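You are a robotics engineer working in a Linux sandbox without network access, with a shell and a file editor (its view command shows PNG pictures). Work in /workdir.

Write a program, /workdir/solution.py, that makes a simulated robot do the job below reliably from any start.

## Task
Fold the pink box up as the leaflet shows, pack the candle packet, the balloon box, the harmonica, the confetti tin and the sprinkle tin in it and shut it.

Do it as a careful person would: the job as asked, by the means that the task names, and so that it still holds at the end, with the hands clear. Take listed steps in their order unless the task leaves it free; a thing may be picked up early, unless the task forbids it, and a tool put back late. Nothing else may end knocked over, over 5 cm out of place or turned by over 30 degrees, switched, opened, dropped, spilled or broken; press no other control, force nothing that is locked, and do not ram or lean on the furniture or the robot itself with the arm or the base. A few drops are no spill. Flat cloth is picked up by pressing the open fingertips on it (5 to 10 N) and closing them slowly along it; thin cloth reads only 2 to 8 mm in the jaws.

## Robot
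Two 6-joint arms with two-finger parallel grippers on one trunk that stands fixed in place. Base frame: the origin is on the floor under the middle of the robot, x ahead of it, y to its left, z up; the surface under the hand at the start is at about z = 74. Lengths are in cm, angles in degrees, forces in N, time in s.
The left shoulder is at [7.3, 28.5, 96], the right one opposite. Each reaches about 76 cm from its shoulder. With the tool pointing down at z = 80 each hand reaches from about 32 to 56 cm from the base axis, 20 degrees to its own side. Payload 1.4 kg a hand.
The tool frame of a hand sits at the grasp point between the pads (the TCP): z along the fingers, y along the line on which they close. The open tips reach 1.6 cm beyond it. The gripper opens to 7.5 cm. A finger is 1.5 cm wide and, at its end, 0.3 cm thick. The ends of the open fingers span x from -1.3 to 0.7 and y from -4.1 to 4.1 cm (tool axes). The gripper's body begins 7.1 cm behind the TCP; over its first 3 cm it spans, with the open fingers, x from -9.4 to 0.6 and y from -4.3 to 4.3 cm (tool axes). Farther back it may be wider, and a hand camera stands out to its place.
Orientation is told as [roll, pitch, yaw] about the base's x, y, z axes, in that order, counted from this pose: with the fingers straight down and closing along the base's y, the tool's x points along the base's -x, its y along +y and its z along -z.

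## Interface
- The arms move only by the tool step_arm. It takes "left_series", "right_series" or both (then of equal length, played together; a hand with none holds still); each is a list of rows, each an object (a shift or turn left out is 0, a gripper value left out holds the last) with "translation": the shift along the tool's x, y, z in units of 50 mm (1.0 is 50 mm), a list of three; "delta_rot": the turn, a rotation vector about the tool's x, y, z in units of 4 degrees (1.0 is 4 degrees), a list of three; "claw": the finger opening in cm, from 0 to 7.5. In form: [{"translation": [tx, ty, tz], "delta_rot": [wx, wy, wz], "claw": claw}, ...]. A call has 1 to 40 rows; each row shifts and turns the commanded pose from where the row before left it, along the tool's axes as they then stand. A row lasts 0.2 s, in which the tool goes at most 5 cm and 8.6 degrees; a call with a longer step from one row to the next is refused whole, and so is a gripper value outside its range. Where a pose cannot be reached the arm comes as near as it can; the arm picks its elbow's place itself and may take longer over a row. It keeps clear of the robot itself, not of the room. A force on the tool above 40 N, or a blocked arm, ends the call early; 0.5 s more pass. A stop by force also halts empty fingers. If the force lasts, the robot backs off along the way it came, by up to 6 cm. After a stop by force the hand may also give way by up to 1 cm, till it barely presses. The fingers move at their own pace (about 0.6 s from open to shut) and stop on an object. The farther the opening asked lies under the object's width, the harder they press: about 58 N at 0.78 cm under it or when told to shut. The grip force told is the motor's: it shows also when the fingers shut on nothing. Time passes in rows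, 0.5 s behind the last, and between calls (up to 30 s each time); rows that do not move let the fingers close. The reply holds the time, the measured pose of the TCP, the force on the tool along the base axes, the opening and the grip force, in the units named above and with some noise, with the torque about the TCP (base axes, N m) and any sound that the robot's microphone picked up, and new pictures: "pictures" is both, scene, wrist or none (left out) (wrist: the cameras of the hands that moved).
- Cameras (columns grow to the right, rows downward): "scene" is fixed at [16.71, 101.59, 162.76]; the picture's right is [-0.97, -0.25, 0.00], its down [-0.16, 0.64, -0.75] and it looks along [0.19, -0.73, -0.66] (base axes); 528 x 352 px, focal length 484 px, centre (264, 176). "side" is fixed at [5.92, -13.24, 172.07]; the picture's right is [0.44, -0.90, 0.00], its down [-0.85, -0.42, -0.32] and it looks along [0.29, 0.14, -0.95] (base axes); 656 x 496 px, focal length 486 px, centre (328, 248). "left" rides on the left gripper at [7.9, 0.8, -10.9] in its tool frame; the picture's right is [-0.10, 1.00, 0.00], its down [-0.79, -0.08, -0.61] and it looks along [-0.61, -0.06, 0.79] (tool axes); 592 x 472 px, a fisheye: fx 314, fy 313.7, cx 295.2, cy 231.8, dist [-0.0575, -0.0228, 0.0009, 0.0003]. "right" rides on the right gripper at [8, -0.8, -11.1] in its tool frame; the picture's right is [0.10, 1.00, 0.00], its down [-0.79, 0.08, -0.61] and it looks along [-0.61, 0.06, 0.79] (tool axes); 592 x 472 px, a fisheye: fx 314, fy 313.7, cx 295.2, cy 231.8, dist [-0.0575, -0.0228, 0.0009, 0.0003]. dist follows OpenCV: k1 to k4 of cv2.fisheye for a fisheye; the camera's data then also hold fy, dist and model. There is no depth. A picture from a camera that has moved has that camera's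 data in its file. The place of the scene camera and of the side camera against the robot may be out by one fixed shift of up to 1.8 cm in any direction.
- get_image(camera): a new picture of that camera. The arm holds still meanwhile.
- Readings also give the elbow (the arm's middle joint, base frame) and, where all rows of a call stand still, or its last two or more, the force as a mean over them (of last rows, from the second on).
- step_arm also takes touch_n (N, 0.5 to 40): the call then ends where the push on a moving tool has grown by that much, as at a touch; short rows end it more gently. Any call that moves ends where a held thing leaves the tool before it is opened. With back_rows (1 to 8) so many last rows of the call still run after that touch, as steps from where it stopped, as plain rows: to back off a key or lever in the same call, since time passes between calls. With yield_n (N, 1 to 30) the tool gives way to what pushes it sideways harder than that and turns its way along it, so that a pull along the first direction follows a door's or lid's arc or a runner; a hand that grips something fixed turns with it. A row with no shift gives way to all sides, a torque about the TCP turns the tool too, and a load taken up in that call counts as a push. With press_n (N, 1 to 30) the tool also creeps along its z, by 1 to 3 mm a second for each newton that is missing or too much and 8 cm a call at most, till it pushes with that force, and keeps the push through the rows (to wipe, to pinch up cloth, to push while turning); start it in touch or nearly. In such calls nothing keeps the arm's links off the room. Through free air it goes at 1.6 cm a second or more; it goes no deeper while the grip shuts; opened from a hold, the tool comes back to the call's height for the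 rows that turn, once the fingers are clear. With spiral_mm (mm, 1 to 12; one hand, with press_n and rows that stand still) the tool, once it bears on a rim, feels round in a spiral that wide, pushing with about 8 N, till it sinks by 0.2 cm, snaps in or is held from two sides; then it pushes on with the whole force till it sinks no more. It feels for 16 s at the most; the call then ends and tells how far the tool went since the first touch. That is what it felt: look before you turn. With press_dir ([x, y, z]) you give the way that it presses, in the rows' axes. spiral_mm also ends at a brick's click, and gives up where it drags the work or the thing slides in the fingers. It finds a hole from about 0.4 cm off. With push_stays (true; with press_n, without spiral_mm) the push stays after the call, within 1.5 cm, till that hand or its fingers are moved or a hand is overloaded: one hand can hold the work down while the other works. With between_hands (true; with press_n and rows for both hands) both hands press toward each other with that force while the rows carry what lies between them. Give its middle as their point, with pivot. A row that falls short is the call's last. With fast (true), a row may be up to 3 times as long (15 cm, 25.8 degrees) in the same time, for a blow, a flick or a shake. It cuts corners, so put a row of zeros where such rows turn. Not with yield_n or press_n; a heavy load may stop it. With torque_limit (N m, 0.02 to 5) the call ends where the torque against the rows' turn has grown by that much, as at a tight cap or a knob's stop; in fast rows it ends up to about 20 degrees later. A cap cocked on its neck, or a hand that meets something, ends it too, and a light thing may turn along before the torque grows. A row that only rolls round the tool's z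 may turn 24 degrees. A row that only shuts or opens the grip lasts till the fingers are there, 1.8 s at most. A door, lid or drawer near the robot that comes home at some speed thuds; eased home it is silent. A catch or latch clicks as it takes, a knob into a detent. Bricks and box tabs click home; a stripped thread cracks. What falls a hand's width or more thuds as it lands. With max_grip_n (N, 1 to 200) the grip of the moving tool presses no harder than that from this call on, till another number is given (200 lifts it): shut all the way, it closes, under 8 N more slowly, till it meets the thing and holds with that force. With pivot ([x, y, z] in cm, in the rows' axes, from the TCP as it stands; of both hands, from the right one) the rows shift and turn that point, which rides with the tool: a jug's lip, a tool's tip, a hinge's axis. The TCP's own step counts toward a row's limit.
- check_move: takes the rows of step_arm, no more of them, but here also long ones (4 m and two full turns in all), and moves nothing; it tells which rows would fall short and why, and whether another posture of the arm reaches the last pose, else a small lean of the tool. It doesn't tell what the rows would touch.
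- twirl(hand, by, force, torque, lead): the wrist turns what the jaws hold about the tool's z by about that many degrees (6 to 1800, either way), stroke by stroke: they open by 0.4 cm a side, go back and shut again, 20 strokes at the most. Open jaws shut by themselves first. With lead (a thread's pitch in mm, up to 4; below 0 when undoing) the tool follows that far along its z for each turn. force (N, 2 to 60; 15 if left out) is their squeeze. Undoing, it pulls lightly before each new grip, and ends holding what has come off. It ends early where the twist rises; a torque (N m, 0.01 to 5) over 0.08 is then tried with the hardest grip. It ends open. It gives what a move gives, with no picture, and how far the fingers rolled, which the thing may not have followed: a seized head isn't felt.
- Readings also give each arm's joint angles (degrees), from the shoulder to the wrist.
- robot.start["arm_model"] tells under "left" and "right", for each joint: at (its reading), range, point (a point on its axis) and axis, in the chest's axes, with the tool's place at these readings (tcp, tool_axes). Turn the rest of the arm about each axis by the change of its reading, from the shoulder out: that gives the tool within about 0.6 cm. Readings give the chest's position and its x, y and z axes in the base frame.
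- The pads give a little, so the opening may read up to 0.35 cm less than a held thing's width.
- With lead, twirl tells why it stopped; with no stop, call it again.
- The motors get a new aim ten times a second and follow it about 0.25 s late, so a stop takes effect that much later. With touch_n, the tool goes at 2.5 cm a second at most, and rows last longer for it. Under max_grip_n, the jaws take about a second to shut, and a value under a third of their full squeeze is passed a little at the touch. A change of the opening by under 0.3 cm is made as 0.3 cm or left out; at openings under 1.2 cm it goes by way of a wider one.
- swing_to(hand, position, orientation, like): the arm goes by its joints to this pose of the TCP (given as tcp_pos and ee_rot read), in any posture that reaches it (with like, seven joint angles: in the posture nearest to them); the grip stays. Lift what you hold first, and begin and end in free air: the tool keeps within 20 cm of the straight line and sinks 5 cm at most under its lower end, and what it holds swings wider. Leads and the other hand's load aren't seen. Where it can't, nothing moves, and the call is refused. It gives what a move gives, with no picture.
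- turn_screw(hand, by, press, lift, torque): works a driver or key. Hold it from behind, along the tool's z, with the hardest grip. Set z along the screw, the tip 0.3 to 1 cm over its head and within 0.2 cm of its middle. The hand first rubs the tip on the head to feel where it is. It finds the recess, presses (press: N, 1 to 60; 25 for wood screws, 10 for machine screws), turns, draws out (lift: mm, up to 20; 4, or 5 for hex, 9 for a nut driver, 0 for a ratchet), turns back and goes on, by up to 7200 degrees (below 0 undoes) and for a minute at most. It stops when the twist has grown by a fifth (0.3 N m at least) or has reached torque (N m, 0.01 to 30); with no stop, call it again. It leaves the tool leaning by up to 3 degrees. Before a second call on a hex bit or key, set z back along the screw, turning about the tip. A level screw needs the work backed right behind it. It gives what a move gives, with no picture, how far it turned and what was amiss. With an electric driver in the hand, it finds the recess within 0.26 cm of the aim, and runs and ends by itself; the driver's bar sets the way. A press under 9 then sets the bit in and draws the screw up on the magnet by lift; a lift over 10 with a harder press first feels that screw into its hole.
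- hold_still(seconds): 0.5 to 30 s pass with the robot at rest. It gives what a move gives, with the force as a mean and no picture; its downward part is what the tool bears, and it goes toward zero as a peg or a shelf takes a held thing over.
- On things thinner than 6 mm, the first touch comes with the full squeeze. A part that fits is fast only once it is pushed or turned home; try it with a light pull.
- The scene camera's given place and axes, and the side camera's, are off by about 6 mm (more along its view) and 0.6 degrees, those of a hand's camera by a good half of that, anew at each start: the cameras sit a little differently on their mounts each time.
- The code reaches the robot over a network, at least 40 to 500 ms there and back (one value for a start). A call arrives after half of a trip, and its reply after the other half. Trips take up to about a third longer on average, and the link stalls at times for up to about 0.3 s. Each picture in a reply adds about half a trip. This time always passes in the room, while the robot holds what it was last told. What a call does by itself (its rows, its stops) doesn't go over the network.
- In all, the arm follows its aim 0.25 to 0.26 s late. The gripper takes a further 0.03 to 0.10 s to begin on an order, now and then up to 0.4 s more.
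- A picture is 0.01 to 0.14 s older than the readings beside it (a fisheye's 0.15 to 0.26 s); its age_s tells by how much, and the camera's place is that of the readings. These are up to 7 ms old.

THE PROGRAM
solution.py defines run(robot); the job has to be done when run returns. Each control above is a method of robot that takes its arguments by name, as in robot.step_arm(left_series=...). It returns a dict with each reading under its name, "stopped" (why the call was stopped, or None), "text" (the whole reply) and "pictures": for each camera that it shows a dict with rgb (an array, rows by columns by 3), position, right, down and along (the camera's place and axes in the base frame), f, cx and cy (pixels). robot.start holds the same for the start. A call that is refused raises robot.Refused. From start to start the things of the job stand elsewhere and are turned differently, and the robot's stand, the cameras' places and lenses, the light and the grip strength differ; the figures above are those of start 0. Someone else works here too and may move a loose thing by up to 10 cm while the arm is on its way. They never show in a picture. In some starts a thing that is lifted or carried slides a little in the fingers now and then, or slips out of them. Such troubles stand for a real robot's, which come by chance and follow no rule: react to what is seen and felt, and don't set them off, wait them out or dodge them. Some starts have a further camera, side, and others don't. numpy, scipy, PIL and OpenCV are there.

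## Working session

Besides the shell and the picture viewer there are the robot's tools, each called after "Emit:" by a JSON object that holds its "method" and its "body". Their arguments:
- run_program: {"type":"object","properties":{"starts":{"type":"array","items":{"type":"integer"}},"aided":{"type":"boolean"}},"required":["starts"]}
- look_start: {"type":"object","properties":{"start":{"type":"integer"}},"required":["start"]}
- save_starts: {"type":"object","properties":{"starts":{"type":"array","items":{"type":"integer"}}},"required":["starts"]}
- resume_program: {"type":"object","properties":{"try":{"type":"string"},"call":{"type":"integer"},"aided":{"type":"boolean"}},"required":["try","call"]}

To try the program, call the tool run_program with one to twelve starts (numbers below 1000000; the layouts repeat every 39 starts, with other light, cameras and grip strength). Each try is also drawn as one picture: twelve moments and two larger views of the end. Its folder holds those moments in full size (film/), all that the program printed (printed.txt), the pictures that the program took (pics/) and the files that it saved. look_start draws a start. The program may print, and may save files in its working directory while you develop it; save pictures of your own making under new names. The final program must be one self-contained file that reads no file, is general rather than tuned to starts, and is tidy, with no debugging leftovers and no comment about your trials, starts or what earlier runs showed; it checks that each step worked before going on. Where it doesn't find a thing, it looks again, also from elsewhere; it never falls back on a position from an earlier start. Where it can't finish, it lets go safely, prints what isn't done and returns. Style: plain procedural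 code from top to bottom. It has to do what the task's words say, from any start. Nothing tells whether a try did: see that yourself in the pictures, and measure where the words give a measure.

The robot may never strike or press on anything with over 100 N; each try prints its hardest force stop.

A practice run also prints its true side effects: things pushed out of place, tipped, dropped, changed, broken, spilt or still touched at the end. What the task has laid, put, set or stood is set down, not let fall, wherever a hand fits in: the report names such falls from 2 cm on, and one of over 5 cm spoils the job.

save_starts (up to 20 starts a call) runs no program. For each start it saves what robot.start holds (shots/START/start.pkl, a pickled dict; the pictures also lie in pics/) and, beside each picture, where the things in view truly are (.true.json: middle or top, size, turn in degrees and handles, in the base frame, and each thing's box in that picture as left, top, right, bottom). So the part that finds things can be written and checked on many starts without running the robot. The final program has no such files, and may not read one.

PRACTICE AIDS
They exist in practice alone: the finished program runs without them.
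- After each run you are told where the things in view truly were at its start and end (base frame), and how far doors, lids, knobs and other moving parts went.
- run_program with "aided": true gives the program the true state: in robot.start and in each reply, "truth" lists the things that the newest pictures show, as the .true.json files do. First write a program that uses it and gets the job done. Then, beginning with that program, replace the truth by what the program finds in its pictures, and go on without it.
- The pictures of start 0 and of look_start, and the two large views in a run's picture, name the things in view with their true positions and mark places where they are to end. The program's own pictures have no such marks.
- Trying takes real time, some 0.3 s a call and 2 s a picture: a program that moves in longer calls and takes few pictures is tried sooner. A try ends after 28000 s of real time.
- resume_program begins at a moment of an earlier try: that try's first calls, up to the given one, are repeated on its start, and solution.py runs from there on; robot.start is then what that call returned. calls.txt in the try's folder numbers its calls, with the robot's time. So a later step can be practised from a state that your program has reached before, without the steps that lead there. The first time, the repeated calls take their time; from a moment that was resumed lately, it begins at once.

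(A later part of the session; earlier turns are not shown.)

```bash
cd /workdir && cat src/4_fold.py
```

```text
# ---------------------------------------------------------------- folding with one hand

WIDTH = {'sideL': 3.9, 'sideR': 3.9, 'wingL': 2.88, 'wingR': 2.88, 'flap': 3., 'hood': 4.38}


def tip(flip, y=0.):
    return np.array([-.2, y * flip, 1.6])


def jaws(K, rise, place, flip, y=0., lean=0.):
    """Pose with the jaws across the crease K and a fingertip at a place of its cross-section.

    The hand stands at the angle rise over the unfolded panel and leans along the crease by lean;
    y picks the fingertip: half the opening, negative for the inner one.
    """
    return K @ at(rx(rise - 90) @ ry(lean) @ rz(90 - 90 * flip) @ DOWN, place, tip(flip, y))


def corner(lean):
    """How much deeper than its middle the lower corner of a leaning fingertip lies."""
    return .85 * sin(abs(lean))


def come(hand, pose, claw, *panels, height=6., or_else=()):
    """Hovers over pose(), which follows the box, looks, and comes down to it."""
    for _ in range(3):
        first = pose()
        hover(hand, first, claw, height)
        look(hand, *panels, or_else=or_else)
        if gap(first, pose())[0] < 2:
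            break
    go(hand, shift(pose(), [0, 0, 1]))
    go(hand, pose(), step=.6)


def pin(K, flip, rise, claw, depth, z=.07, force=0., pull=0., step=.9, rows=1, grip=True, **options):
    """Queues a pose of the left hand in which its inner fingertip presses the card at a depth behind the crease."""
    go('left', jaws(K, rise, [0, -depth, z], flip, -claw / 2), push=K[:3, :3] @ [0, -pull, -force], point=tip(flip, -claw / 2),
       claw=claw if grip else None, step=step, rows=rows, **options)


def pin_force(name):
    """How hard to pin the card; near the shoulder the joints' friction adds much to the force that is read."""
    return np.interp(np.linalg.norm((crease(name)[:3, 3] - shoulder('left'))[:2]), (20, 34), (21, 26))


def prise(name, flip, grip, level):
    """Gets a flat panel's edge off the table: the jaws squeeze it toward the crease and roll."""
    K, claw = crease(name), WIDTH[name] + 2.1
    force, pull = (31, 4) if name == 'flap' else (pin_force(name), 2)
    pin(K, flip, level, claw, 1.3, z=1)
    settle('left')
    pin(K, flip, level, claw, 1.3, step=.5)
    pin(K, flip, level, claw, 1.3, force=force, step=.5, rows=6)
    send()
    pin(K, flip, level, claw - .9, 1., force=force, pull=pull, step=2, grip=False)
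    go('left', push=None, claw=0)
    send(rest=4, max_grip_n=grip)
    rise = 122 if name == 'hood' else 114
    while rise > 100 and ease('left', jaws(K, rise, [0, -1, 0], flip, -claw / 2)) < 0:
        rise -= 2
    pin(K, flip, rise, opening('left'), 1., force=force, pull=pull, step=.4, rows=8, grip=False)
    arm['left']['claw'] = opening('left')
    pin(K, flip, rise, claw, 1., z=1.5, step=1)
    pin(K, flip, 90, 7.5, 2.4, z=2.5, step=2)
    send()
    go('left', rows=1)
    send(max_grip_n=200, rest=0)


def stroke(name, flip, peak):
    """Bends a raised panel further: the inner fingertip pins the card while the outer pad carries the edge round.

    The pad keeps the same spot on the edge all the way, since it would jam in sliding. Returns the angle aimed at.
    """
    K, width, start = crease(name), WIDTH[name], angle(name)
    steep = start > 55 and peak > 115
    over = .9 if steep else width * sin(start)
    lead = .25 if 18 < start and not steep else 0
    depth = 5.2 if steep else min(6.8 - width * cos(start), 4. if 'side' in name else 3. if name == 'hood' else 3.5)
    force = pin_force(name)

    def touch(a):
        c = over - lead * min(1, (a - start) / 50)
        _, y, z = polar(width, a) + [0, depth - .3, -.27]
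        rise = 90 + atan(z, y) - np.degrees(np.arcsin(min(c / np.hypot(y, z), 1)))
        if a < rise:
            return rise, np.sqrt(max(y * y + z * z - c * c, 0)) - .15
        _, y, z = polar(width - c, a) + [0, depth - .3, 0]
        return 90 + atan(z, y), np.hypot(y, z) - .15

    top = start
    while top < (peak if start > 18 or name == 'hood' else start + min(42, 28 + start)):
        rise, claw = touch(top + 1)
        if rise > 125 or ease('left', jaws(K, rise, [0, -depth, 0], flip, -claw / 2)) < 0:
            break
        top += 1
    wide = min(7.5, width * cos(start) + depth + .7 + steep)
    pin(K, flip, 88, wide, depth, z=1.5, step=2)
    pin(K, flip, 88, wide, depth, step=.5)
    pin(K, flip, 88, wide, depth, force=force, step=.5, rows=6)
    send()
    if steep:
        pin(K, flip, touch(start)[0], wide, depth, force=force)
    else:
        pin(K, flip, 88, depth - .45 + width * cos(start), depth, force=force, pull=3, step=.5, rows=2)
    for a in np.linspace(start, top, max(3, int((top - start) / 15)) + 1)[1:]:
        load = np.interp(a, (90, 135), (force, 17)) if peak > 115 else force
        pin(K, flip, *touch(a), depth, force=load, pull=np.interp(a, (100, 160), (5 if 'wing' in name else 4, 0)),
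            most_sag=15.5 if 'wing' in name else 12.5)
    if top > 150:
        claw = touch(180)[1]
        for rise, z in ((90, .2), (87, .1), (86.5, .05)):
            go('left', jaws(K, rise, [0, -depth, z], flip, -claw / 2), push=[0, 0, -20], point=tip(flip), claw=claw, step=.9, rows=2)
    for a in np.arange(top, 95, -22)[1:]:
        pin(K, flip, *touch(a), depth, force=load)
    pin(K, flip, touch(min(top, 110))[0], 7.5, depth, force=load, rows=4)
    pin(K, flip, 90, 7.5, depth, z=1.5, step=1)
    pin(K, flip, 90, 7.5, depth, z=2.5, step=2)
    send()
    return top


def bending_ease(name, flip):
    upright, *tilted = (ease('left', jaws(crease(name), rise, [0, y, z], flip))
                        for rise, y, z in ((88, 1.4, 2.5), (106, -1, 0), (120, -1, 0)))
    return min(upright, tilted[0]) + max(tilted[1], 0) / 5


def best_flip(name):
    return max((1, -1), key=lambda flip: bending_ease(name, flip))


def bend(name, peak, goal, place=None, slack=3.):
    """Bends a panel of the flat blank up, stroke by stroke, till it rests at the angle goal; the box is kept near place."""
    if place:
        bring(*place)
    flip, grips = best_flip(name), cycle({'flap': (24, 28, 20), 'hood': (19, 23, 16)}.get(name, (17, 21, 14)))
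    levels = cycle((86.5, 86.5, 83, 89.5))
    peaks = cycle(peak + np.array([2, 5, 8, 11]) if name == 'flap' else [peak])

    def ready():
        return jaws(crease(name), 90, [0, -2.4, 2.5], flip, -3.75)

    def done():
        if gap(arm['left']['aim'], ready())[0] > 3.5:
            come('left', ready, 7.5, height=4)
            send()
        look('left', name)
        return angle(name) >= goal

    def action():
        if place and np.linalg.norm(world['box'][:2, 3] - place[:2]) > slack:
            bring(*place)
        elif angle(name) < 4:
            prise(name, flip, next(grips), next(levels))
        else:
            stroke(name, flip, next(peaks) if angle(name) > 33 else min(peak, 114))

    insist(f'folding the {name}', done, action, tries=24)
    lift_off('left', 5)


def carry(name, box):
    """Slides the box to another place, holding it by a raised side; near the shoulder the hand may have to end more upright."""
    rise = min(90, angle(name) + 33)
    claw = min(5.6, 3.9 * sin(max(rise - angle(name), 0)) + 2.6)
    deep = .7 + claw * cos(rise) / sin(rise) / 1.5
    there = box @ inv(world['box']) @ crease(name)

    def grip(flip, off=0., out=deep):
        return jaws(crease(name), rise, polar(out, rise, off), flip)

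    def laid(flip, more, off=0., out=deep):
        return jaws(there, rise + more, polar(out, rise + more, off), flip)

    flip, more = choose('left', lambda flip, more: [grip(flip), laid(flip, more)], (0, (90 - rise) / 2))
    come('left', lambda: grip(flip, claw / 2 - .9, 4.5), claw, height=3)
    go('left', grip(flip, claw / 2 - .9), step=1.2)
    go('left', grip(flip, .3), claw=1.6, step=.4)
    go('left', grip(flip), claw=0)
    wait('left', 2)
    send()
    if not .03 < opening('left') < 1:
        raise Trouble('the side is not between the fingers')
    go('left', laid(flip, more), push=[0, 0, -1], step=2, rows=3)
    wait('left', 2)
    go('left', laid(flip, more, claw / 2 - .9, deep + .2), claw=claw, step=1, rows=3)
    go('left', above('left', laid(flip, more, claw / 2 - .9, 5), 2.5))
    send()
    world['box'] = box
    look('left', name)


def bring(x, y, yaw=0, within=2.):
    """Puts the box at a place unless it is there already; taking hold of a low side shoves it, which is allowed for."""
    box, name = frame(rz(yaw), [x, y, TABLE]), 'sideL' if angle('sideL') > 25 else 'sideR'
    miss = -crease(name)[:3, 1] * np.interp(angle(name), (30, 55), (2.3, 0))

    def action():
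        aim = shift(box, -miss)
        carry(name, aim)
        miss[:] = np.clip(world['box'] - aim, -2.5, 2.5)[:3, 3]

    insist('moving the box', lambda: gap(box, world['box'])[0] < within and gap(box, world['box'])[1] < 3 * within, action)


def sweep_ear(end):
    """Swings a front ear in: one fingertip pins the floor near its corner and the other goes round it."""
    sx, name = (-1 if end == 'L' else 1), 'front ear' + end

    def pose(heading, claw, flip, z=0.):
        out = np.array([sx * cos(heading), -sin(heading), 0])
        K = world['box'] @ frame(np.c_[np.cross(out, [0, 0, 1]), out, [0, 0, 1]], [sx * 7.45, -4.33, .2 + z])
        return jaws(K, 94, [0, 0, 0], flip, -claw / 2)

    flip, _ = choose('left', lambda flip, _: [pose(heading, 4, flip) for heading in (38, 100)], (0,))
    come('left', lambda: pose(38, 7.5, flip), 7.5)
    go('left', push=[0, 0, -25], point=tip(flip, -3.75), step=.5, rows=3)
    send()
    for heading, claw in ((48, 6.), (65, 5.), (85, 3.5), (100, 2.), (100, .8)):
        go('left', pose(heading, claw, flip), push=[0, 0, -25], point=tip(flip, -claw / 2), claw=claw, step=.5)
    send()
    go('left', pose(100, 6, flip), push=[0, 0, -25], point=tip(flip, -3), claw=6, step=.9, rows=3)
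    go('left', pose(100, 6, flip, 1), step=1)
    go('left', pose(100, 6, flip, 7))
    send()
    look('left', name)


# ---------------------------------------------------------------- the front wall, with both hands

FALLEN = [{'front': front, 'top': 50, 'inner': inner, 'sideL': 55, 'sideR': 55, 'front earL': 61, 'front earR': 61}
          for front, inner in ((30, 0), (48, 0), (48, 20))]
SPRUNG = {'front': 51, 'top': 42, 'inner': 52, 'sideL': 65, 'sideR': 65, 'front earL': 75, 'front earR': 75}
FRONT_FLIP, FRONT_LEAN = -1, 30


def swing(hand, K, pose, point, goal, force, skew, stride=18):
    """Pushes a panel round its crease; pose(a) puts the finger on it at angle a, and the push grows while the panel lags."""
    def spoke(T):
        return put(inv(K) @ T, point)[1:]

    grid = np.arange(goal - 160, goal + 40, 5.)
    table = np.degrees(np.unwrap([np.arctan2(*spoke(pose(a))[::-1]) for a in grid]))

    def reached():
        return float(np.interp((atan(*spoke(where(hand))[::-1]) - table[20] + 180) % 360 - 180 + table[20], table, grid))

    now, push = reached(), force / 2
    for k in range(28):
        aim = min(goal, now + (stride if k else stride / 2))
        direction = polar(-push * np.tan(np.radians(skew(now))), np.interp((now + aim) / 2, grid, table), -push)
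        go(hand, pose(aim), push=K[:3, :3] @ direction, point=point, step=.6, rows=4)
        send(may_stall=True)
        now = reached()
        if now > goal - 4:
            break
        lag = 1.5 * np.radians(aim - now) * np.hypot(*spoke(where(hand)))
        push = float(np.clip(push + (0 if k else force / 2) + np.clip(lag, -.7, 1.3), 0, 14))
    return now


def anchor():
    """The left hand pins the back of the floor, leaning away from the right one."""
    def pose():
        return jaws(world['box'] @ frame(rz(180), [1, 3.5, THICK]), 128, [0, 0, .15], -1, 0, 5)

    come('left', pose, 0, or_else=[SPRUNG, *FALLEN] if angle('front') > 12 else [])
    go('left', push=[0, 0, -22], step=.5, rows=3)
    send()


def front_jaws(rise, y, z, claw, side=1):
    """Pose of the right hand with its outer (side 1) or inner fingertip at a place before the front crease."""
    return jaws(crease('front'), rise, np.r_[0, y, z] + polar(corner(FRONT_LEAN), rise), FRONT_FLIP, side * claw / 2, FRONT_LEAN)


def front_step(rise, y, z, pull=0., lift=0., claw=7.5, side=1, **options):
    go('right', front_jaws(rise, y, z, claw, side), push=crease('front')[:3, :3] @ [0, -pull, lift],
       point=tip(FRONT_FLIP, side * claw / 2), claw=claw, step=.6, **options)


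def crease_front():
    """The right hand takes the hood and pulls the front wall up by it, so that a finger finds room under the wall."""
    def pose(a, out=0.):
        rise = a + np.interp(a, (0, 75), (52, 22))
        return jaws(crease('front'), rise, polar(WALL, a) + polar(1.1 + corner(FRONT_LEAN) + out, rise), FRONT_FLIP, 0, FRONT_LEAN)

    come('right', lambda: pose(angle('front'), 3.8), 4.5, height=2)
    go('right', pose(angle('front')), claw=2.6, step=.9)
    settle('right')
    go('right', claw=0)
    wait('right', 3)
    send()
    if not .03 < opening('right') < 1:
        raise Trouble('the hood is not between the fingers')
    peak = swing('right', crease('front'), pose, (0, 0, 1.6), 75, 4, lambda a: 0)
    for a in (55, 35):
        go('right', pose(a), step=.6)
    go('right', claw=5, step=1, rows=3)
    go('right', pose(35, 4.5), claw=7.5)
    world['angles'].update(front=.5 * (peak - 15), top=45)
    if peak < 60:
        raise Trouble('the front wall has not come up')


def hold_front():
    """The right hand's outer finger holds the front wall upright while the inner one pins the floor."""
    come('right', lambda: front_jaws(66, 5, 1.5, 7.5), 7.5, height=5)
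    extra = np.zeros(6)
    for rise, y, z, pull, lift, claw in ((66, 4.2, .7, 0, 0, 7.5), (70, 2.3, .7, 0, 0, 7.5), (82, 1.9, 1.1, 3, 1.5, 7.5),
                                         (90, 1., 1.3, 5, 1, 6.4), (91, .05, 1., 6, 0, 5.4), (91, .05, .3, 6, 0, 5.4)):
        front_step(rise, y, z, pull, lift, claw, more=extra)
        send()
        extra = extra + .6 * lack('right')
    front_step(91, -5.35, .13, 6, -17, 5.4, -1, more=extra, rows=4)
    front_step(91, -5.35, .13, 0, -17, 5.4, -1, rows=2)
    send()
    world['angles'].update({'front': 87, 'sideL': 53, 'sideR': 54, 'front earL': 105, 'front earR': 105})


def stand_near_side(beyond):
    """Stands the near side upright, so that its ear slips under the wall top."""
    def pose(y, z=2.7):
        return jaws(crease('sideL', 4.2), 90, [0, y, z], 1, 0, 45)

    come('left', lambda: pose(1.8), 4.6, height=5, or_else=[{'front': 48, 'front earL': 61, 'front earR': 61}])
    if angle('front') < 70:
        raise Trouble('the front wall has slipped off the finger')
    settle('left')
    go('left', pose(-beyond), claw=3.6, step=.4, push=crease('sideL')[:3, :3] @ [0, -2, 0])
    wait('left', 2)
    go('left', pose(.6, 3), claw=4, step=.6)
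    go('left', pose(1., 7))
    send()
    world['angles'].update({'sideL': 75, 'front earL': 95})


def stand_far_side():
    """Stands the far side upright likewise, with one fingertip on the floor."""
    def pose(claw, z=.13):
        return jaws(crease('sideR', -4.2), 92, [0, -4.2, z + corner(32)], -1, -claw / 2, -32)

    def press(claw, pull=0., **options):
        go('left', pose(claw), push=crease('sideR')[:3, :3] @ [0, -pull, -22], point=tip(-1, -claw / 2), claw=claw, **options)

    come('left', lambda: pose(7.5, 1), 7.5, 'sideL')
    settle('left')
    go('left', pose(7.5), step=.5)
    press(7.5, step=.5, rows=4)
    press(4.3, 3, step=.4)
    send()
    press(7.5, 3, step=.8, rows=3)
    lift_off('left')
    world['angles'].update({'sideR': 78, 'front earR': 94})
    look('left', 'sideR')


def stand_sides():
    for beyond in (1.5, 1.9, 2.3):
        if angle('sideL') < 74.5:
            stand_near_side(beyond)
        stand_far_side()
        if min(angle('sideL'), angle('sideR')) >= 74.5:
            return


def roll_hood():
    """The left fingertip rolls the inner wall over the ears, till the right hand's inner finger can take it."""
    K = crease('front') @ frame(p=[-5.8, -.15, 4.1])

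    def pose(a, rise=None, by=(0, 0, 0)):
        place = polar(np.interp(a, (130, 170), (3.3, 2.9)), a) + by
        return jaws(K, rise or np.interp(a, (130, 180, 265), (152, 148, 144)), place, -1, 0, -3) @ frame(rz(12))

    go('left', pose(110, 152, [0, -5, 4]), claw=0, joint=True)
    go('left', pose(118, 152, [0, 0, 1.3]), step=1.5)
    settle('left')
    go('left', pose(125, 152), step=.5)
    send()
    if swing('left', K, pose, tip(-1), 222, 5, lambda a: max(10, 165 - a), stride=16) < 213:
        raise Trouble('the inner wall has not rolled over')


def squeeze_front():
    """The right hand takes the inner wall over from the left one and closes it on the front wall."""
    go('left', push=None, more=-.45 * arm['left']['sag'], rows=3)
    send()
    for claw in (5.4, 3.2):
        front_step(90, .1, .7, claw=claw, rows=4)
        send()
    go('left', step=1, rows=2)
    go('left', shift(arm['left']['aim'], [0, 0, 4]))
    send()
    pinch_front()


def pinch_front():
    for claw in (2.4, 1.7, 1.2, .9):
        front_step(90, .1, .7, claw=claw, rows=2)
    send()
    go('right', claw=0)
    wait('right', 3)
    send(max_grip_n=45)
    if not .7 < opening('right') < 1.1:
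        raise Trouble('the doubled wall is not between the fingers')
    world['angles'].update({**LOCKED, 'top': 72, 'inner': 106})
    world['box'] = world['box'] @ frame(p=[0, put(inv(world['box']) @ where('right'), [0, 0, 1.6])[1] + 6.32, 0])


def regrip_front():
    """Takes hold of a front wall that stands doubled, with its tabs beside their slots."""
    aside('left')
    come('right', lambda: front_jaws(90, 1., .9, 3.6), 3.6)
    front_step(90, .1, .7, claw=3.2, rows=3)
    pinch_front()
    hover('left', ridge_finger(1.5), 0, height=4)


def ridge_finger(z):
    return jaws(crease('front', -6.5), 150, [0, -.3, WALL + .55 + z], -1, 0, -5)


def catch_tabs():
    """The left fingertip bears on the wall top while the right hand eases its grip, so that the tabs drop into their slots."""
    go('left', ridge_finger(1.5))
    go('left', ridge_finger(1))
    settle('left')
    go('left', ridge_finger(0), step=.3)
    go('left', push=[0, 0, -13], rows=6)
    send(may_stall=True)
    go('right', push=[0, 0, -20], rows=5)
    for grip in (45, 24, 14, 9, 6):
        go('right', push=None, claw=0, rows=2)
        send(max_grip_n=grip)
    go('right', rows=3)
    go('right', claw=1.7, step=1, rows=3)
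    go('right', claw=7.5, step=1, rows=5)
    wait('right', 2)
    send(max_grip_n=200)
    lift_off('right', 5.2)
    go('right', shift(arm['right']['aim'], world['box'][:3, :3] @ [0, -9, .5]))
    send()
    lift_off('left', 4)
    send()
    aside('right')


def press_home():
    """Presses the top of the front wall till the tabs click into their slots."""
    def pose(flip, z=0.):
        return jaws(crease('front') @ frame(rz(90), [0, -.45, WALL + .1]), 90, [0, 0, z], flip)

    flip, _ = choose('left', lambda flip, _: [pose(flip)], (0,))
    come('left', lambda: pose(flip, 1.4), 0, or_else=[SPRUNG])
    if angle('inner') < 80:
        raise Trouble('the tabs have not caught')
    settle('left')
    go('left', pose(flip), step=.3)
    for force in (10, 20, 30):
        go('left', push=[0, 0, -force], rows=4)
    send()
    lift_off('left')
    if 'click' in world['heard']:
        world['angles'].update(LOCKED)
    look('left', or_else=[SPRUNG])
    world['locked'] = 'click' in world['heard'] and angle('inner') > 80


def lock_front():
    """Rolls the front wall over the ears and locks it, going on from wherever an earlier attempt has left it."""
    if angle('inner') < 80:
        world['heard'] = ''
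        anchor()
        if angle('front') < 25:
            crease_front()
        hold_front()
        go('left', step=1, rows=2)
        go('left', shift(arm['left']['aim'], world['box'][:3, :3] @ [0, 5, 7]))
        stand_sides()
        roll_hood()
        squeeze_front()
        catch_tabs()
    elif 'click' not in world['heard']:
        regrip_front()
        catch_tabs()
    press_home()


# ---------------------------------------------------------------- the back wall and the lid

def side_grip(flip, out=0.):
    return jaws(crease('sideR', 1.7 + out), 90, [0, 0, 3.1 + out], flip, 0, 45 if flip < 0 else 37)


def hold_side(flip):
    """The right hand takes the far side near the front and holds the box down; with flip 1 it is clear of the lid's way."""
    come('right', lambda: side_grip(flip, 1.5), 3., height=4)
    settle('right')
    go('right', side_grip(flip), step=.6)
    go('right', claw=0)
    wait('right', 3)
    send()
    if not .03 < opening('right') < 1:
        raise Trouble('the side is not between the fingers')
    go('right', push=[0, 0, -10], rows=3)
    send()


def free_side(flip):
    go('right', rows=3)
    go('right', claw=2.5)
    wait('right', 2)
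    go('right', side_grip(flip, 1.8), step=1)
    go('right', shift(side_grip(flip, 3), -5 * world['box'][:3, 1]))
    send()


def tuck_ear(end):
    """Folds a back ear flat against its side, so that it springs back no further than square."""
    sx, name = (-1 if end == 'L' else 1), 'back ear' + end
    start = angle(name) - 38

    def pose(a, flip, lean, z=2.3):
        return jaws(world['box'] @ frame(rz(90), [sx * (9.65 - 2.9 * sin(a)), 6.33 + 2.9 * cos(a), z]), 90, [0, 0, 0], flip, 0, lean)

    leans = (0, 15, -15) if end == 'L' else (0, 15, 25, 35)
    way = choose('left', lambda *way: [pose(start, *way, 9), pose(start, *way), pose(90, *way), pose(155, *way)], leans)
    come('left', lambda: pose(start, *way), 0)
    settle('left')
    axes = world['box'][:3, :3]
    for a in np.linspace(start, 150, 9)[1:]:
        go('left', pose(a, *way), step=1., push=axes @ [-sx * cos(a), -sin(a), 0])
    go('left', pose(157, *way), push=axes @ [sx * 2.5, 0, 0], rows=2)
    send()
    go('left', pose(140, *way), rows=2)
    go('left', pose(140, *way, 9))
    go('left', claw=7.5, rows=3)
    wait('left', 2)
    world['angles'][name] = 90
    look('left', name)


def lid_pose(total):
    """The lid's pose when it has turned by so much in all: the back wall stands up first."""
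    back = min(total, 88)
    return world['box'] @ folded({'back': back, 'lid': total - back})['lid']


def lid_turn():
    return angle('back') + angle('lid')


def lift_lid():
    """Raises back wall and lid by a wing, far enough for a finger to get under them."""
    def pose(total, flip, z=1.1):
        return jaws(lid_pose(total) @ frame(rz(90), [-9.22, 17.5, 0]), 90, [0, 0, z], flip, 0, 35)

    flip, _ = choose('left', lambda flip, _: [pose(total, flip) for total in (0, 30, 56)], (0,))
    come('left', lambda: pose(lid_turn(), flip), 3)
    settle('left')
    go('left', claw=0)
    wait('left', 4)
    send(max_grip_n=20)
    for total in np.linspace(lid_turn(), 56, 11)[1:]:
        go('left', pose(total, flip), step=1.5, push=lid_pose(total)[:3, 2] * 1.5)
    for total in (49, 42, 35):
        go('left', pose(total, flip), step=1.5)
    go('left', claw=3)
    wait('left', 2)
    go('left', pose(35, flip, 7))
    send(max_grip_n=200)
    world['angles'].update(back=12)
    look('left', 'back')


def lid_finger(total, flip, lean, off=0.):
    """Pose of the left hand with its fingertips on the outside of the lid, near the flap."""
    rise, inward = np.interp(total, (30, 170), (55, 63)), np.interp(total, (100, 140), (2.3, 3))
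    place = put(inv(world['box']) @ lid_pose(total), [0, 23, 0]) - polar(inward, max(total, rise + 23), -.3 - off)
    return jaws(world['box'], rise, place, flip, 0, lean)


def push_lid(goal, last):
    """Puts a finger behind the lid and pushes it round to goal. Returns the flip and lean, which serve up to last."""
    way = choose('left', lambda *way: [lid_finger(total, *way) for total in (lid_turn(), goal, last)], (0, 15, -15, 30, -30))
    come('left', lambda: lid_finger(lid_turn(), *way, 2.5), 0)
    go('left', lid_finger(lid_turn(), *way, 1), step=1.5)
    for total in np.linspace(lid_turn(), goal, int((goal - lid_turn()) / 10) + 2)[1:]:
        go('left', lid_finger(total, *way), push=lid_pose(total)[:3, 2] * 2, step=1.2)
    send()
    return way


def stand_lid():
    """Creases the back wall and the lid, and lets them spring back to where they rest."""
    way = push_lid(115, 115)
    for total in (110, 90, 70, 55):
        go('left', lid_finger(total, *way), step=1.5)
    go('left', lid_finger(55, *way, 3))
    lift_off('left')
    go('left', claw=7.5, rows=3)
    world['angles'].update(back=42, lid=7)
    look('left', 'back')


def horn(rise, flip, depth=.8, by=(0, 0, 0)):
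    """Pose and opening of the right hand with its inner finger hooked over the front wall like a shoehorn."""
    claw = (.8 * cos(rise) + .93) / sin(rise) + .2
    return jaws(world['box'] @ frame(rz(180), [0, -5.85, 4.18]), rise, polar(-depth, rise) + by, flip, -claw / 2), claw


def hook_front():
    flip, _ = choose('right', lambda flip, _: [horn(38, flip)[0], horn(68, flip)[0]], (0,))
    come('right', lambda: horn(38, flip, by=(0, 3, 1.5))[0], horn(38, flip)[1], height=3)
    go('right', horn(38, flip, by=(0, .7, .4))[0], step=1)
    settle('right')
    go('right', horn(38, flip, by=(0, -.3, .3))[0], step=.4)
    send()
    world['box'] = shift(world['box'], .15 * world['box'][:3, 1])
    go('right', horn(38, flip)[0], rows=3)
    send()
    return flip


def shut_lid():
    """The left hand lowers the lid while the right one guides the flap in behind the front wall."""
    def lower(total, down, back=.3, rows=3):
        go('left', shift(lid_finger(total, *way), back * world['box'][:3, 1]), push=[0, 0, -down], step=.8, rows=rows)
        send()

    def guide(rise):
        pose, claw = horn(rise, flip)
        go('right', pose, push=2 * world['box'][:3, 1], point=(0, 0, -2), claw=claw, step=.5, rows=3)
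        send()

    def stuck():
        return (where('left') - arm['left']['aim'])[2, 3]

    def reached():
        return 170 + (lid_finger(170, *way) - where('left'))[2, 3] / .163

    hold_side(1)
    way = push_lid(142, 175)
    free_side(1)
    lower(150, 1, 0)
    world['angles'].update(back=86, lid=64)
    flip = hook_front()
    lower(156, 1, 0)
    for rise in (48, 58, 68):
        guide(rise)
    for total in (158, 163, 168, 172, 174, 176, 178, 180):
        lower(total, 2.5)
        if stuck() > (.7 if total < 165 else 2):
            guide(77)
            lower(total + 2, 2.5)
        elif total == 168:
            guide(68)
        if reached() > 170.5 or stuck() > 2.6:
            break
    last = 180 if reached() > 168 else int(reached()) + 6
    lower(max(last - 6, reached() + 1), 2)
    go('right', horn(60, flip, depth=-.7)[0], claw=2.2, step=.5, rows=4)
    go('right', horn(60, flip, depth=-4)[0])
    send()
    if last == 180:
        lower(180, 3)
        lower(180, 7)
    for total in (180, 177, 172, 165, 155, 135, 115, 95):
        if total <= last:
            lower(total, 0, rows=2)
    go('left', lid_finger(95, *way, 3))
    lift_off('left')
    go('right', claw=7.5)
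    lift_off('right', 5)
    world['angles'].update(back=50, lid=45)
    aside('left')


def lid_is_shut():
    """Whether the box has the outline of a shut one, and none of the coloured things shows."""
    states = [{'back': back, 'lid': lid, 'flap': flap}
              for back, lid, flap in ((87, 95, 84), (85, 78, 60), (83, 55, 55), (60, 50, 55), (45, 25, 55))]
    showing = set(find_things(review('right', or_else=states), eye('right'))) - {'harmonica'}
    if lid_turn() < 173 or showing:
        world['angles']['lid'] = min(angle('lid'), 80)
        look('right', 'back', 'lid')
        return False
    return True
```

```bash
cd /workdir && cat src/6_main.py && cat src/5_items.py
```

```text
# ---------------------------------------------------------------- the job

LEFT_SPOT, MIDDLE_SPOT = 27., 14.


def prepare():
    begin()
    find_blank()
    aside('right')
    survey('left')
    survey('right')
    scan_table(THINGS, 5)
    world['room'] = table_room()
    world['near'], world['far'] = table_edges()


def spot(wish, inward=8., outward=12.):
    """The x nearest to a wish at which the box's middle keeps so far from the table's edge and from the leaflet."""
    return float(max(min(wish, world['far'] - outward), world['near'] + inward))


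def raise_sides():
    first = max(('sideL', 'sideR'), key=lambda name: bending_ease(name, best_flip(name)) + 2 * (name == 'sideL'))
    bend(first, 110, 27)
    if bending_ease(first, best_flip(first)) < 16:
        bring(spot(np.clip(world['box'][0, 3], 40, 44), 11, 15), LEFT_SPOT, within=3)
    bend(first, 110, 53, (*world['box'][:2, 3], yaw_of(world['box'])), slack=6)
    if first == 'sideL':
        bend('sideR', 110, 53, (spot(39, 8, 15), LEFT_SPOT))
    else:
        bend('sideL', 110, 53, (spot(42, 11.5), LEFT_SPOT - 3))


def fold_front_ears():
    for end in 'LR':
        bring(spot(40, 10.5), LEFT_SPOT)
        insist('folding a front ear', lambda: angle('front ear' + end) > 55, lambda: sweep_ear(end))


def crease_hood():
    bend('hood', 114, 45, (spot(40), LEFT_SPOT))


def close_front():
    def action():
        if angle('front') > 12:
            review('left', or_else=[SPRUNG, *FALLEN])
        bring(*place)
        lock_front()

    place = spot(40, 6.5), MIDDLE_SPOT
    bring(*place)
    world['places'].append(world['box'])
    survey('left', VIEWS[1:4])
    survey('right')
    insist('locking the front wall', lambda: world.get('locked'), action)


def crease_lid():
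    bend('flap', 104, 53, (spot(40, 7, 13), MIDDLE_SPOT))
    bend('wingR', 160, 87, (spot(39.5, 8, 14), MIDDLE_SPOT))
    bend('wingL', 160, 87, (spot(42, 11.5, 11.5), MIDDLE_SPOT))


def raise_back():
    def ears_in():
        return min(angle('back earL'), angle('back earR')) > 85

    def action():
        if ears_in():
            review('left', 'back')
        bring(spot(40), min(12, 52 - spot(40)), within=1.6)
        aside('left')
        hold_side(-1)
        for end in 'RRRLLL':
            if angle('back ear' + end) <= 85:
                tuck_ear(end)
        if ears_in() and lid_turn() < 25:
            lift_lid()
        if ears_in():
            stand_lid()
        free_side(-1)

    insist('raising the back wall', lambda: angle('back') > 33, action)


def place_box():
    aside('right')
    bring(spot(40), 2.5, 10)
    aside('left')


def pack_all():
    def all_inside():
        note_things(review('right'), 'right')
        return all(on_floor(T[:3, 3]) for T in world['things'].values())

    def action():
        for name in THINGS:
            pack(name)

    insist('packing the things', all_inside, action)


def shut():
    def action():
        if gap(world['box'], frame(rz(10), [spot(40), 2.5, TABLE]))[0] > 3.5:
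            place_box()
        shut_lid()

    insist('shutting the lid', lid_is_shut, action, tries=5)
    for hand in HANDS:
        aside(hand)


STEPS = [prepare, clear_way, raise_sides, fold_front_ears, crease_hood, close_front, crease_lid, raise_back, place_box, pack_all, shut]


def run(the_robot):
    global robot
    robot = the_robot
    try:
        for step in STEPS:
            step()
    except (Trouble, Unfinished) as why:
        recover()
        print(f'Not done: {why}')


# ---------------------------------------------------------------- the things to pack

# Length, width and height of each thing, and its place on the box's floor.
THINGS = {'candle packet': ((7., 4., 1.7), (3.9, -1.75)), 'balloon box': ((5., 4.5, 1.8), (-5.8, 1.9)),
          'harmonica': ((7., 2.5, 1.7), (-5., -2.55)), 'confetti tin': ((4.4, 4.4, 1.7), (4.9, 2.9)),
          'sprinkle tin': ((4., 4., 1.8), (-.4, 3.6))}
SCANS = [('right', 46, -16, 22), ('right', 30, -24, 0), ('right', 50, 0, 32), ('left', 47, 22, 25), ('left', 30, 18, 0),
         ('left', 50, 5, 35), ('right', 32, -4, 0), ('right', 56, -28, 35), ('right', 42, -34, 10)]
LOW, HIGH = 2.6, 4.95       # carrying heights over the other things and over the walls


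def footprint(name):
    half = np.array(THINGS[name][0][:2]) / 2
    return half * AROUND / (1 if 'tin' in name else np.abs(AROUND).max(1, keepdims=True))


def distance_to(name, T, points):
    """How far points of the table lie outside a thing's footprint."""
    local = np.abs((points - T[:2, 3]) @ T[:2, :2])
    half = np.array(THINGS[name][0][:2]) / 2
    return np.linalg.norm(local, axis=-1) - half[0] if 'tin' in name else (local - half).max(-1)


def fit_thing(name, blob, viewer):
    """Lays a thing's silhouette (the harmonica's cover plate) round a blob of points at its top's height; returns pose and misfit."""
    level, reach = TABLE + 1.75, (blob @ AROUND.T).max(0)
    floor = TABLE + THICK * on_floor(blob.mean(0))
    top = at_height(footprint(name), THINGS[name][0][2])
    body = top * [.91, .91, 1] if name == 'harmonica' else np.r_[top, top * [1, 1, 0]]

    def errors(x):
        rays = put(frame(rz(x[2]), [x[0], x[1], floor]), body) - viewer
        shadow = viewer[:2] + rays[:, :2] * (level - viewer[2]) / rays[:, 2:]
        return np.r_[(shadow @ AROUND.T).max(0) + x[3] - reach, 2 * x[3]]

    side = cv2.minAreaRect(blob.astype(np.float32))[2]
    best = min((least_squares(errors, [*blob.mean(0), yaw, 0], loss='soft_l1', f_scale=.1, x_scale=[1, 1, 20, 1])
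                for yaw in (side, side + 90)), key=lambda fit: fit.cost)
    yaw = 0 if 'tin' in name else (best.x[2] + 90) % 180 - 90
    return frame(rz(yaw), [*best.x[:2], floor]), np.sqrt(np.mean(best.fun ** 2)) + abs(best.x[3]) / 3


def find_things(picture, camera):
    """The things that show whole in a picture, each told by its colour and its size."""
    step, found = .125, {}
    red, blue, light = np.moveaxis(from_above(picture, camera, picture['hues'], TABLE + 1.75, step), -1, 0)
    hue, strong = atan(blue, red), np.hypot(red, blue) > .24
    white = (np.abs(red - .04) < .16) & (np.abs(blue + .04) < .15) & (light > .7)
    masks = {'candle packet': ((blue - red > .44) & (blue > .015)) | ((blue - red > .3) & (blue > .035) & (light > .7)),
             'balloon box': strong & (hue > -68) & (hue < -25), 'confetti tin': strong & (hue < -118) & (blue < -.17),
             'sprinkle tin': strong & (hue > -108) & (hue < -72), 'harmonica': white}
    for name, mask in masks.items():
        mask = cv2.medianBlur((mask & (light > .12)).astype(np.uint8), 3)
        grown = cv2.dilate(mask, np.ones((5, 5), np.uint8))
        area, fits = np.prod(THINGS[name][0][:2]) / step ** 2, []
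        for joined in [mask] if name == 'harmonica' else [grown, grown | white]:
            _, labels, stats, _ = cv2.connectedComponentsWithStats(joined)
            whole = ((stats[:, :2] > 0) & (stats[:, :2] + stats[:, 2:4] < mask.shape[::-1])).all(1)
            for k in np.nonzero(whole & (stats[:, 4] > .5 * area) & (stats[:, 4] < 3 * area))[0]:
                if mask[labels == k].sum() > .25 * area:
                    blob = np.argwhere((labels == k) & ((mask > 0) | white)) * step + MAP_CORNER
                    fits.append(fit_thing(name, blob, camera[:3, 3]))
        fits = [(T, error) for T, error in fits if error < .4 and plausible(name, T, picture, camera, found)]
        if fits:
            found[name] = min(fits, key=lambda fit: fit[1])[0]
    return found


def plausible(name, T, picture, camera, found):
    """Whether a find is in clear and steep view, lies on the table or in the box, and is not the label of another thing."""
    x, y, z = camera[:3, 3] - T[:3, 3]
    top, around = (project(picture, camera, put(T, at_height(footprint(name) + more * AROUND, z))) for more, z in ((0, 1.7), (1.5, 0)))
    ground = sample(picture['teal'], around, 0) + (sample(picture['evidence'], around, 0) > 0)
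    others = {**world['things'], **found} if name == 'harmonica' else {}
    return (atan(z, np.hypot(x, y)) > 28 and ground.mean() > .25 and sample(picture['clear'], top, 0).mean() > .8
            and all(distance_to(thing, U, T[:2, 3]) > 0 for thing, U in others.items() if thing != name))


def on_floor(place):
    x, y, _ = put(inv(world['box']), [*place[:2], TABLE])
    return abs(x) < 9 and abs(y) < 6.3


def note_things(picture, hand):
    """Notes the things that a picture shows and returns their names."""
    found = find_things(picture, eye(hand))
    world['things'].update(found)
    return set(found)


def scan_table(wanted, least=1):
    """Pictures the table from one place after another till the wanted things are found; notes where the table is."""
    wanted, last = set(wanted), None
    for count, (hand, *view) in enumerate(SCANS, 1):
        if last and last != hand:
            aside(last)
        picture, last = overview(hand, *view), hand
        wanted -= note_things(picture, hand)
        world['table'] = np.maximum(world.get('table', 0), from_above(picture, eye(hand), picture['teal'], TABLE, 1.))
        if count >= least and not wanted:
            break
    aside(last)
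    if wanted:
        raise Unfinished('finding the ' + ' and the '.join(wanted))


def table_room():
    """For each square centimetre of the map, how far it is from the table's edge and from all that stands on the table."""
    free = (world['table'] > .5).astype(np.uint8)
    for points in [card_points()] + [put(T, at_height(footprint(name), 0)) for name, T in world['things'].items()]:
        hull = cv2.convexHull(np.round(points[:, :2] - MAP_CORNER).astype(np.int32)[:, ::-1])
        cv2.fillPoly(free, [hull], 1)
    free = cv2.morphologyEx(np.pad(free, 4), cv2.MORPH_CLOSE, np.ones((5, 5), np.uint8))
    return cv2.distanceTransform(free, cv2.DIST_L2, 5)[4:-4, 4:-4]


def table_edges():
    """Where the table begins, and where the leaflet stands on it, all along the stretch on which the box is folded."""
    top = cv2.morphologyEx((world['table'] > .5).astype(np.uint8), cv2.MORPH_OPEN, np.ones((3, 3), np.uint8))
    cv2.fillPoly(top, [cv2.convexHull(max(cv2.findContours(top, cv2.RETR_EXTERNAL, cv2.CHAIN_APPROX_NONE)[0], key=len))], 1)
    stretch = np.arange(8, 38) - int(MAP_CORNER[1])
    return (MAP_CORNER[0] + top[:, stretch].argmax(0).max() - .5,
            min(next(x for x in range(44, 90) if room_at(x, y) == 0) for y in range(0, 44, 2)) - .5)


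def room_at(x, y):
    return float(map_coordinates(world['room'], [[x - MAP_CORNER[0]], [y - MAP_CORNER[1]]], order=1)[0])


def holds(name, skews):
    """Ways to hold a thing, the plainest first: the tool's pose in the thing's frame and the width between the fingers."""
    length, width, _ = THINGS[name][0]
    axes = range(0, 360, 15) if 'tin' in name else (0, 180) if length > 6 else (0, 90, 180, 270)
    ways = [(axis, skew, lean, back) for axis in axes for skew in ((0,) if 'tin' in name else skews)
            for lean in (20, 28, 10, 0, 35, 42, 47, 50, 53, -15, -28, -33) for back in (0, .6 if 'tin' in name else 1.3 * (abs(skew) < 25))]
    for axis, skew, lean, back in sorted(ways, key=lambda way: abs(way[1]) + abs(way[2] - 20) + 25 * way[3]):
        height = .25 + corner(lean) + .25 * max(0, lean - 50)
        hold = at(tool(axis + skew, lean), [-back * cos(axis), -back * sin(axis), height], tip(1))
        yield hold, (length if axis % 180 else width) / cos(skew) + 1.5 * sin(abs(skew))


def obstacles(name):
    """Points of the raised card and of the other things."""
    card = card_points()
    return np.concatenate([card[card[:, 2] > TABLE + 1]] + [put(T, at_height(footprint(thing), z))
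                          for thing, T in world['things'].items() if thing != name for z in (.9, 1.8)])


def free_at(hand, pose, claw, points, least):
    """Whether a hand reaches a pose with so much ease, and meets none of the points there."""
    for T in (pose, shift(pose, [0, 0, HIGH])):
        if ease(hand, T) < least or trunk_room(hand, joints_of(hand, T)) < min(2.4, 1.3 + least / 2):
            return False
    x, y, z = put(inv(pose), points).T
    up, out = 1.6 - z, np.abs(y) - claw / 2
    fingers = np.max([-up, up - 8.7, -out, out - .3 - .42 * up, x - .7, -1.3 - up - x], 0)
    body = np.linalg.norm(balls(hand, joints_of(hand, pose))[7:-2, None] - points, axis=2) - RADII[7:-2, None]
    return (fingers > 0).all() and (body > 0).all()


def tried_often(pose):
    return sum(distance < 1.2 and angle_between < 12 for distance, angle_between in (gap(pose, T) for T in world['tried'])) > 2


def plan_move(name, T, targets, hand='right', skews=(0,), least=6):
    """A hold that serves where a thing lies and at one of the targets, given as places and headings of the hand; or None."""
    points = obstacles(name)
    for hold, width in holds(name, skews):
        start = T @ hold
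        if free_at(hand, start, min(7.5, width + (.9 if on_floor(T[:3, 3]) else 2)), points, least) and not tried_often(start):
            for place, heading in targets:
                end = frame(rz(heading - yaw_of(hold @ frame(DOWN))), place) @ hold
                near = points[:0] if on_floor(place) else points
                if free_at(hand, end, width + .3, near, least) and ease(hand, blend(start, end, .5)) > 0:
                    return hand, hold, width, end
    return None


def slot(name):
    """Where a thing belongs in the box, clear of those packed before, and the headings of the hand that leave the fingers room."""
    def crowding(by):
        rim = footprint(name) + THINGS[name][1] + [by, 0]
        gaps = [distance_to(thing, inv(world['box']) @ T, rim).min() for thing, T in world['things'].items() if thing != name]
        return sum(max(0, 1 - room) ** 2 for room in [*gaps, 9.5 - np.abs(rim[:, 0]).max()]) + by ** 2 / 10

    x, y = THINGS[name][1]
    place = put(world['box'], [x + min(np.arange(-1.2, 1.3, .1), key=crowding), y, THICK])
    return [(place, yaw_of(world['box']) + heading) for heading in ((75, 85, 65) if name == 'confetti tin' else (0,))]


def plan_staging(name, eases=(6, 1, 0)):
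    """A move that takes a thing to a free spot on the right, from where it can be packed, or at least farther from the trunk."""
    def free(x, y):
        others = [T[:2, 3] for thing, T in world['things'].items() if thing != name]
        return room_at(x, y) > 5.5 and np.hypot(*(card - [x, y]).T).min() > 5 and np.hypot(*(np.array(others) - [x, y]).T).min() > 9

    start, card = world['things'][name], card_points()[:, :2]
    spots = [np.array([x, y, TABLE]) for x in np.arange(26, 54, 2.) for y in np.arange(-38, 14, 2.) if free(x, y)]
    spots.sort(key=lambda place: abs(np.linalg.norm((place - shoulder('right'))[:2]) - 38) / 2 + np.linalg.norm(place - start[:3, 3]) / 4)
    ranks = [[place for place in spots if place[1] < -13 and place[0] > 33], [place for place in spots if place[1] < -13],
             [place for place in spots if start[0, 3] + 6 < place[0] < 37]]
    for least, places, hand in product(eases, ranks, ('right', 'left')):
        targets = [(place, bearing(hand, place) + more) for more in (0, 25, -25) for place in places[::2]]
        plan = plan_move(name, start, targets, hand, (0, 12, -12, 22, -22, 32, -32), least)
        if plan:
            return plan
    return None


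def move_thing(name, planner):
    """Picks a thing up and sets it down as the planner says."""
    before = None
    for _ in range(4):
        plan = planner()
        if plan is None:
            raise Trouble(f'there is no way to take the {name}')
        hand, hold, width, end = plan
        start = world['things'][name] @ hold
        if before is None:
            world['tried'].append(start)
        if before is None or gap(arm[hand]['aim'], shift(start, [0, 0, 5.5]))[0] > 2.5:
            hover(hand, start, 7.5, 5.5)
        if before is not None and gap(before, start)[0] < 2.5:
            break
        before = start
        if name not in note_things(take(hand), hand):
            scan_table([name])
    else:
        raise Trouble(f'the {name} is not where it was seen')
    inside = on_floor(start[:3, 3])
    go(hand, shift(start, [0, 0, HIGH if inside else 2.2]), claw=min(7.5, width + (1 if inside else 2.4)))
    settle(hand)
    go(hand, start, step=.8)
    go(hand, claw=0)
    wait(hand, 5)
    send(max_grip_n=12)
    if not THINGS[name][0][1] - .6 < opening(hand) < width + .5:
        raise Trouble(f'the {name} is not between the fingers')
    world['carrying'] = hand
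    go(hand, shift(start, [0, 0, HIGH if inside else LOW]), step=1.5)
    if on_floor(end[:3, 3]) and not inside:
        x, y, _ = put(inv(world['box']), end[:3, 3])
        go(hand, shift(end, world['box'][:3, :3] @ [0, -12.5 - y, LOW]), step=2.5)
        go(hand, shift(end, world['box'][:3, :3] @ [0, -11 - y, HIGH]), step=1.5)
    go(hand, shift(end, [0, 0, HIGH if inside or on_floor(end[:3, 3]) else LOW]), step=2.5)
    settle(hand)
    go(hand, end, step=.7)
    send(rest=2)
    del world['carrying']
    world['things'][name] = end @ inv(hold)
    go(hand, claw=opening(hand) + (.8 if on_floor(end[:3, 3]) else 2))
    wait(hand, 2)
    go(hand, shift(end, [0, 0, 2.2]), step=.8)
    go(hand, shift(end, [0, 0, 6.5]))
    go(hand, claw=7.5)
    wait(hand, 2)
    send(max_grip_n=200)
    note_things(take(hand), hand)
    if hand == 'left':
        aside(hand)


def clear_way():
    """Moves the things that lie where the box is to be folded."""
    def in_way():
        names = [name for name, T in world['things'].items() if T[1, 3] > -10.5]
        return sorted(names, key=lambda name: -np.linalg.norm(world['things'][name][:3, 3] - shoulder('right')))

    def action():
        name = next((name for least in (6, 1, 0) for name in in_way() if plan_staging(name, [least])), in_way()[0])
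        move_thing(name, lambda: plan_staging(name))

    insist('clearing the table', lambda: not in_way(), action, tries=14)
    aside('right')


def pack(name):
    def planner():
        return plan_move(name, world['things'][name], slot(name), least=3) or plan_staging(name)

    insist(f'packing the {name}', lambda: np.linalg.norm(world['things'][name][:3, 3] - slot(name)[0][0]) < 1.5,
           lambda: move_thing(name, planner), tries=6)
```

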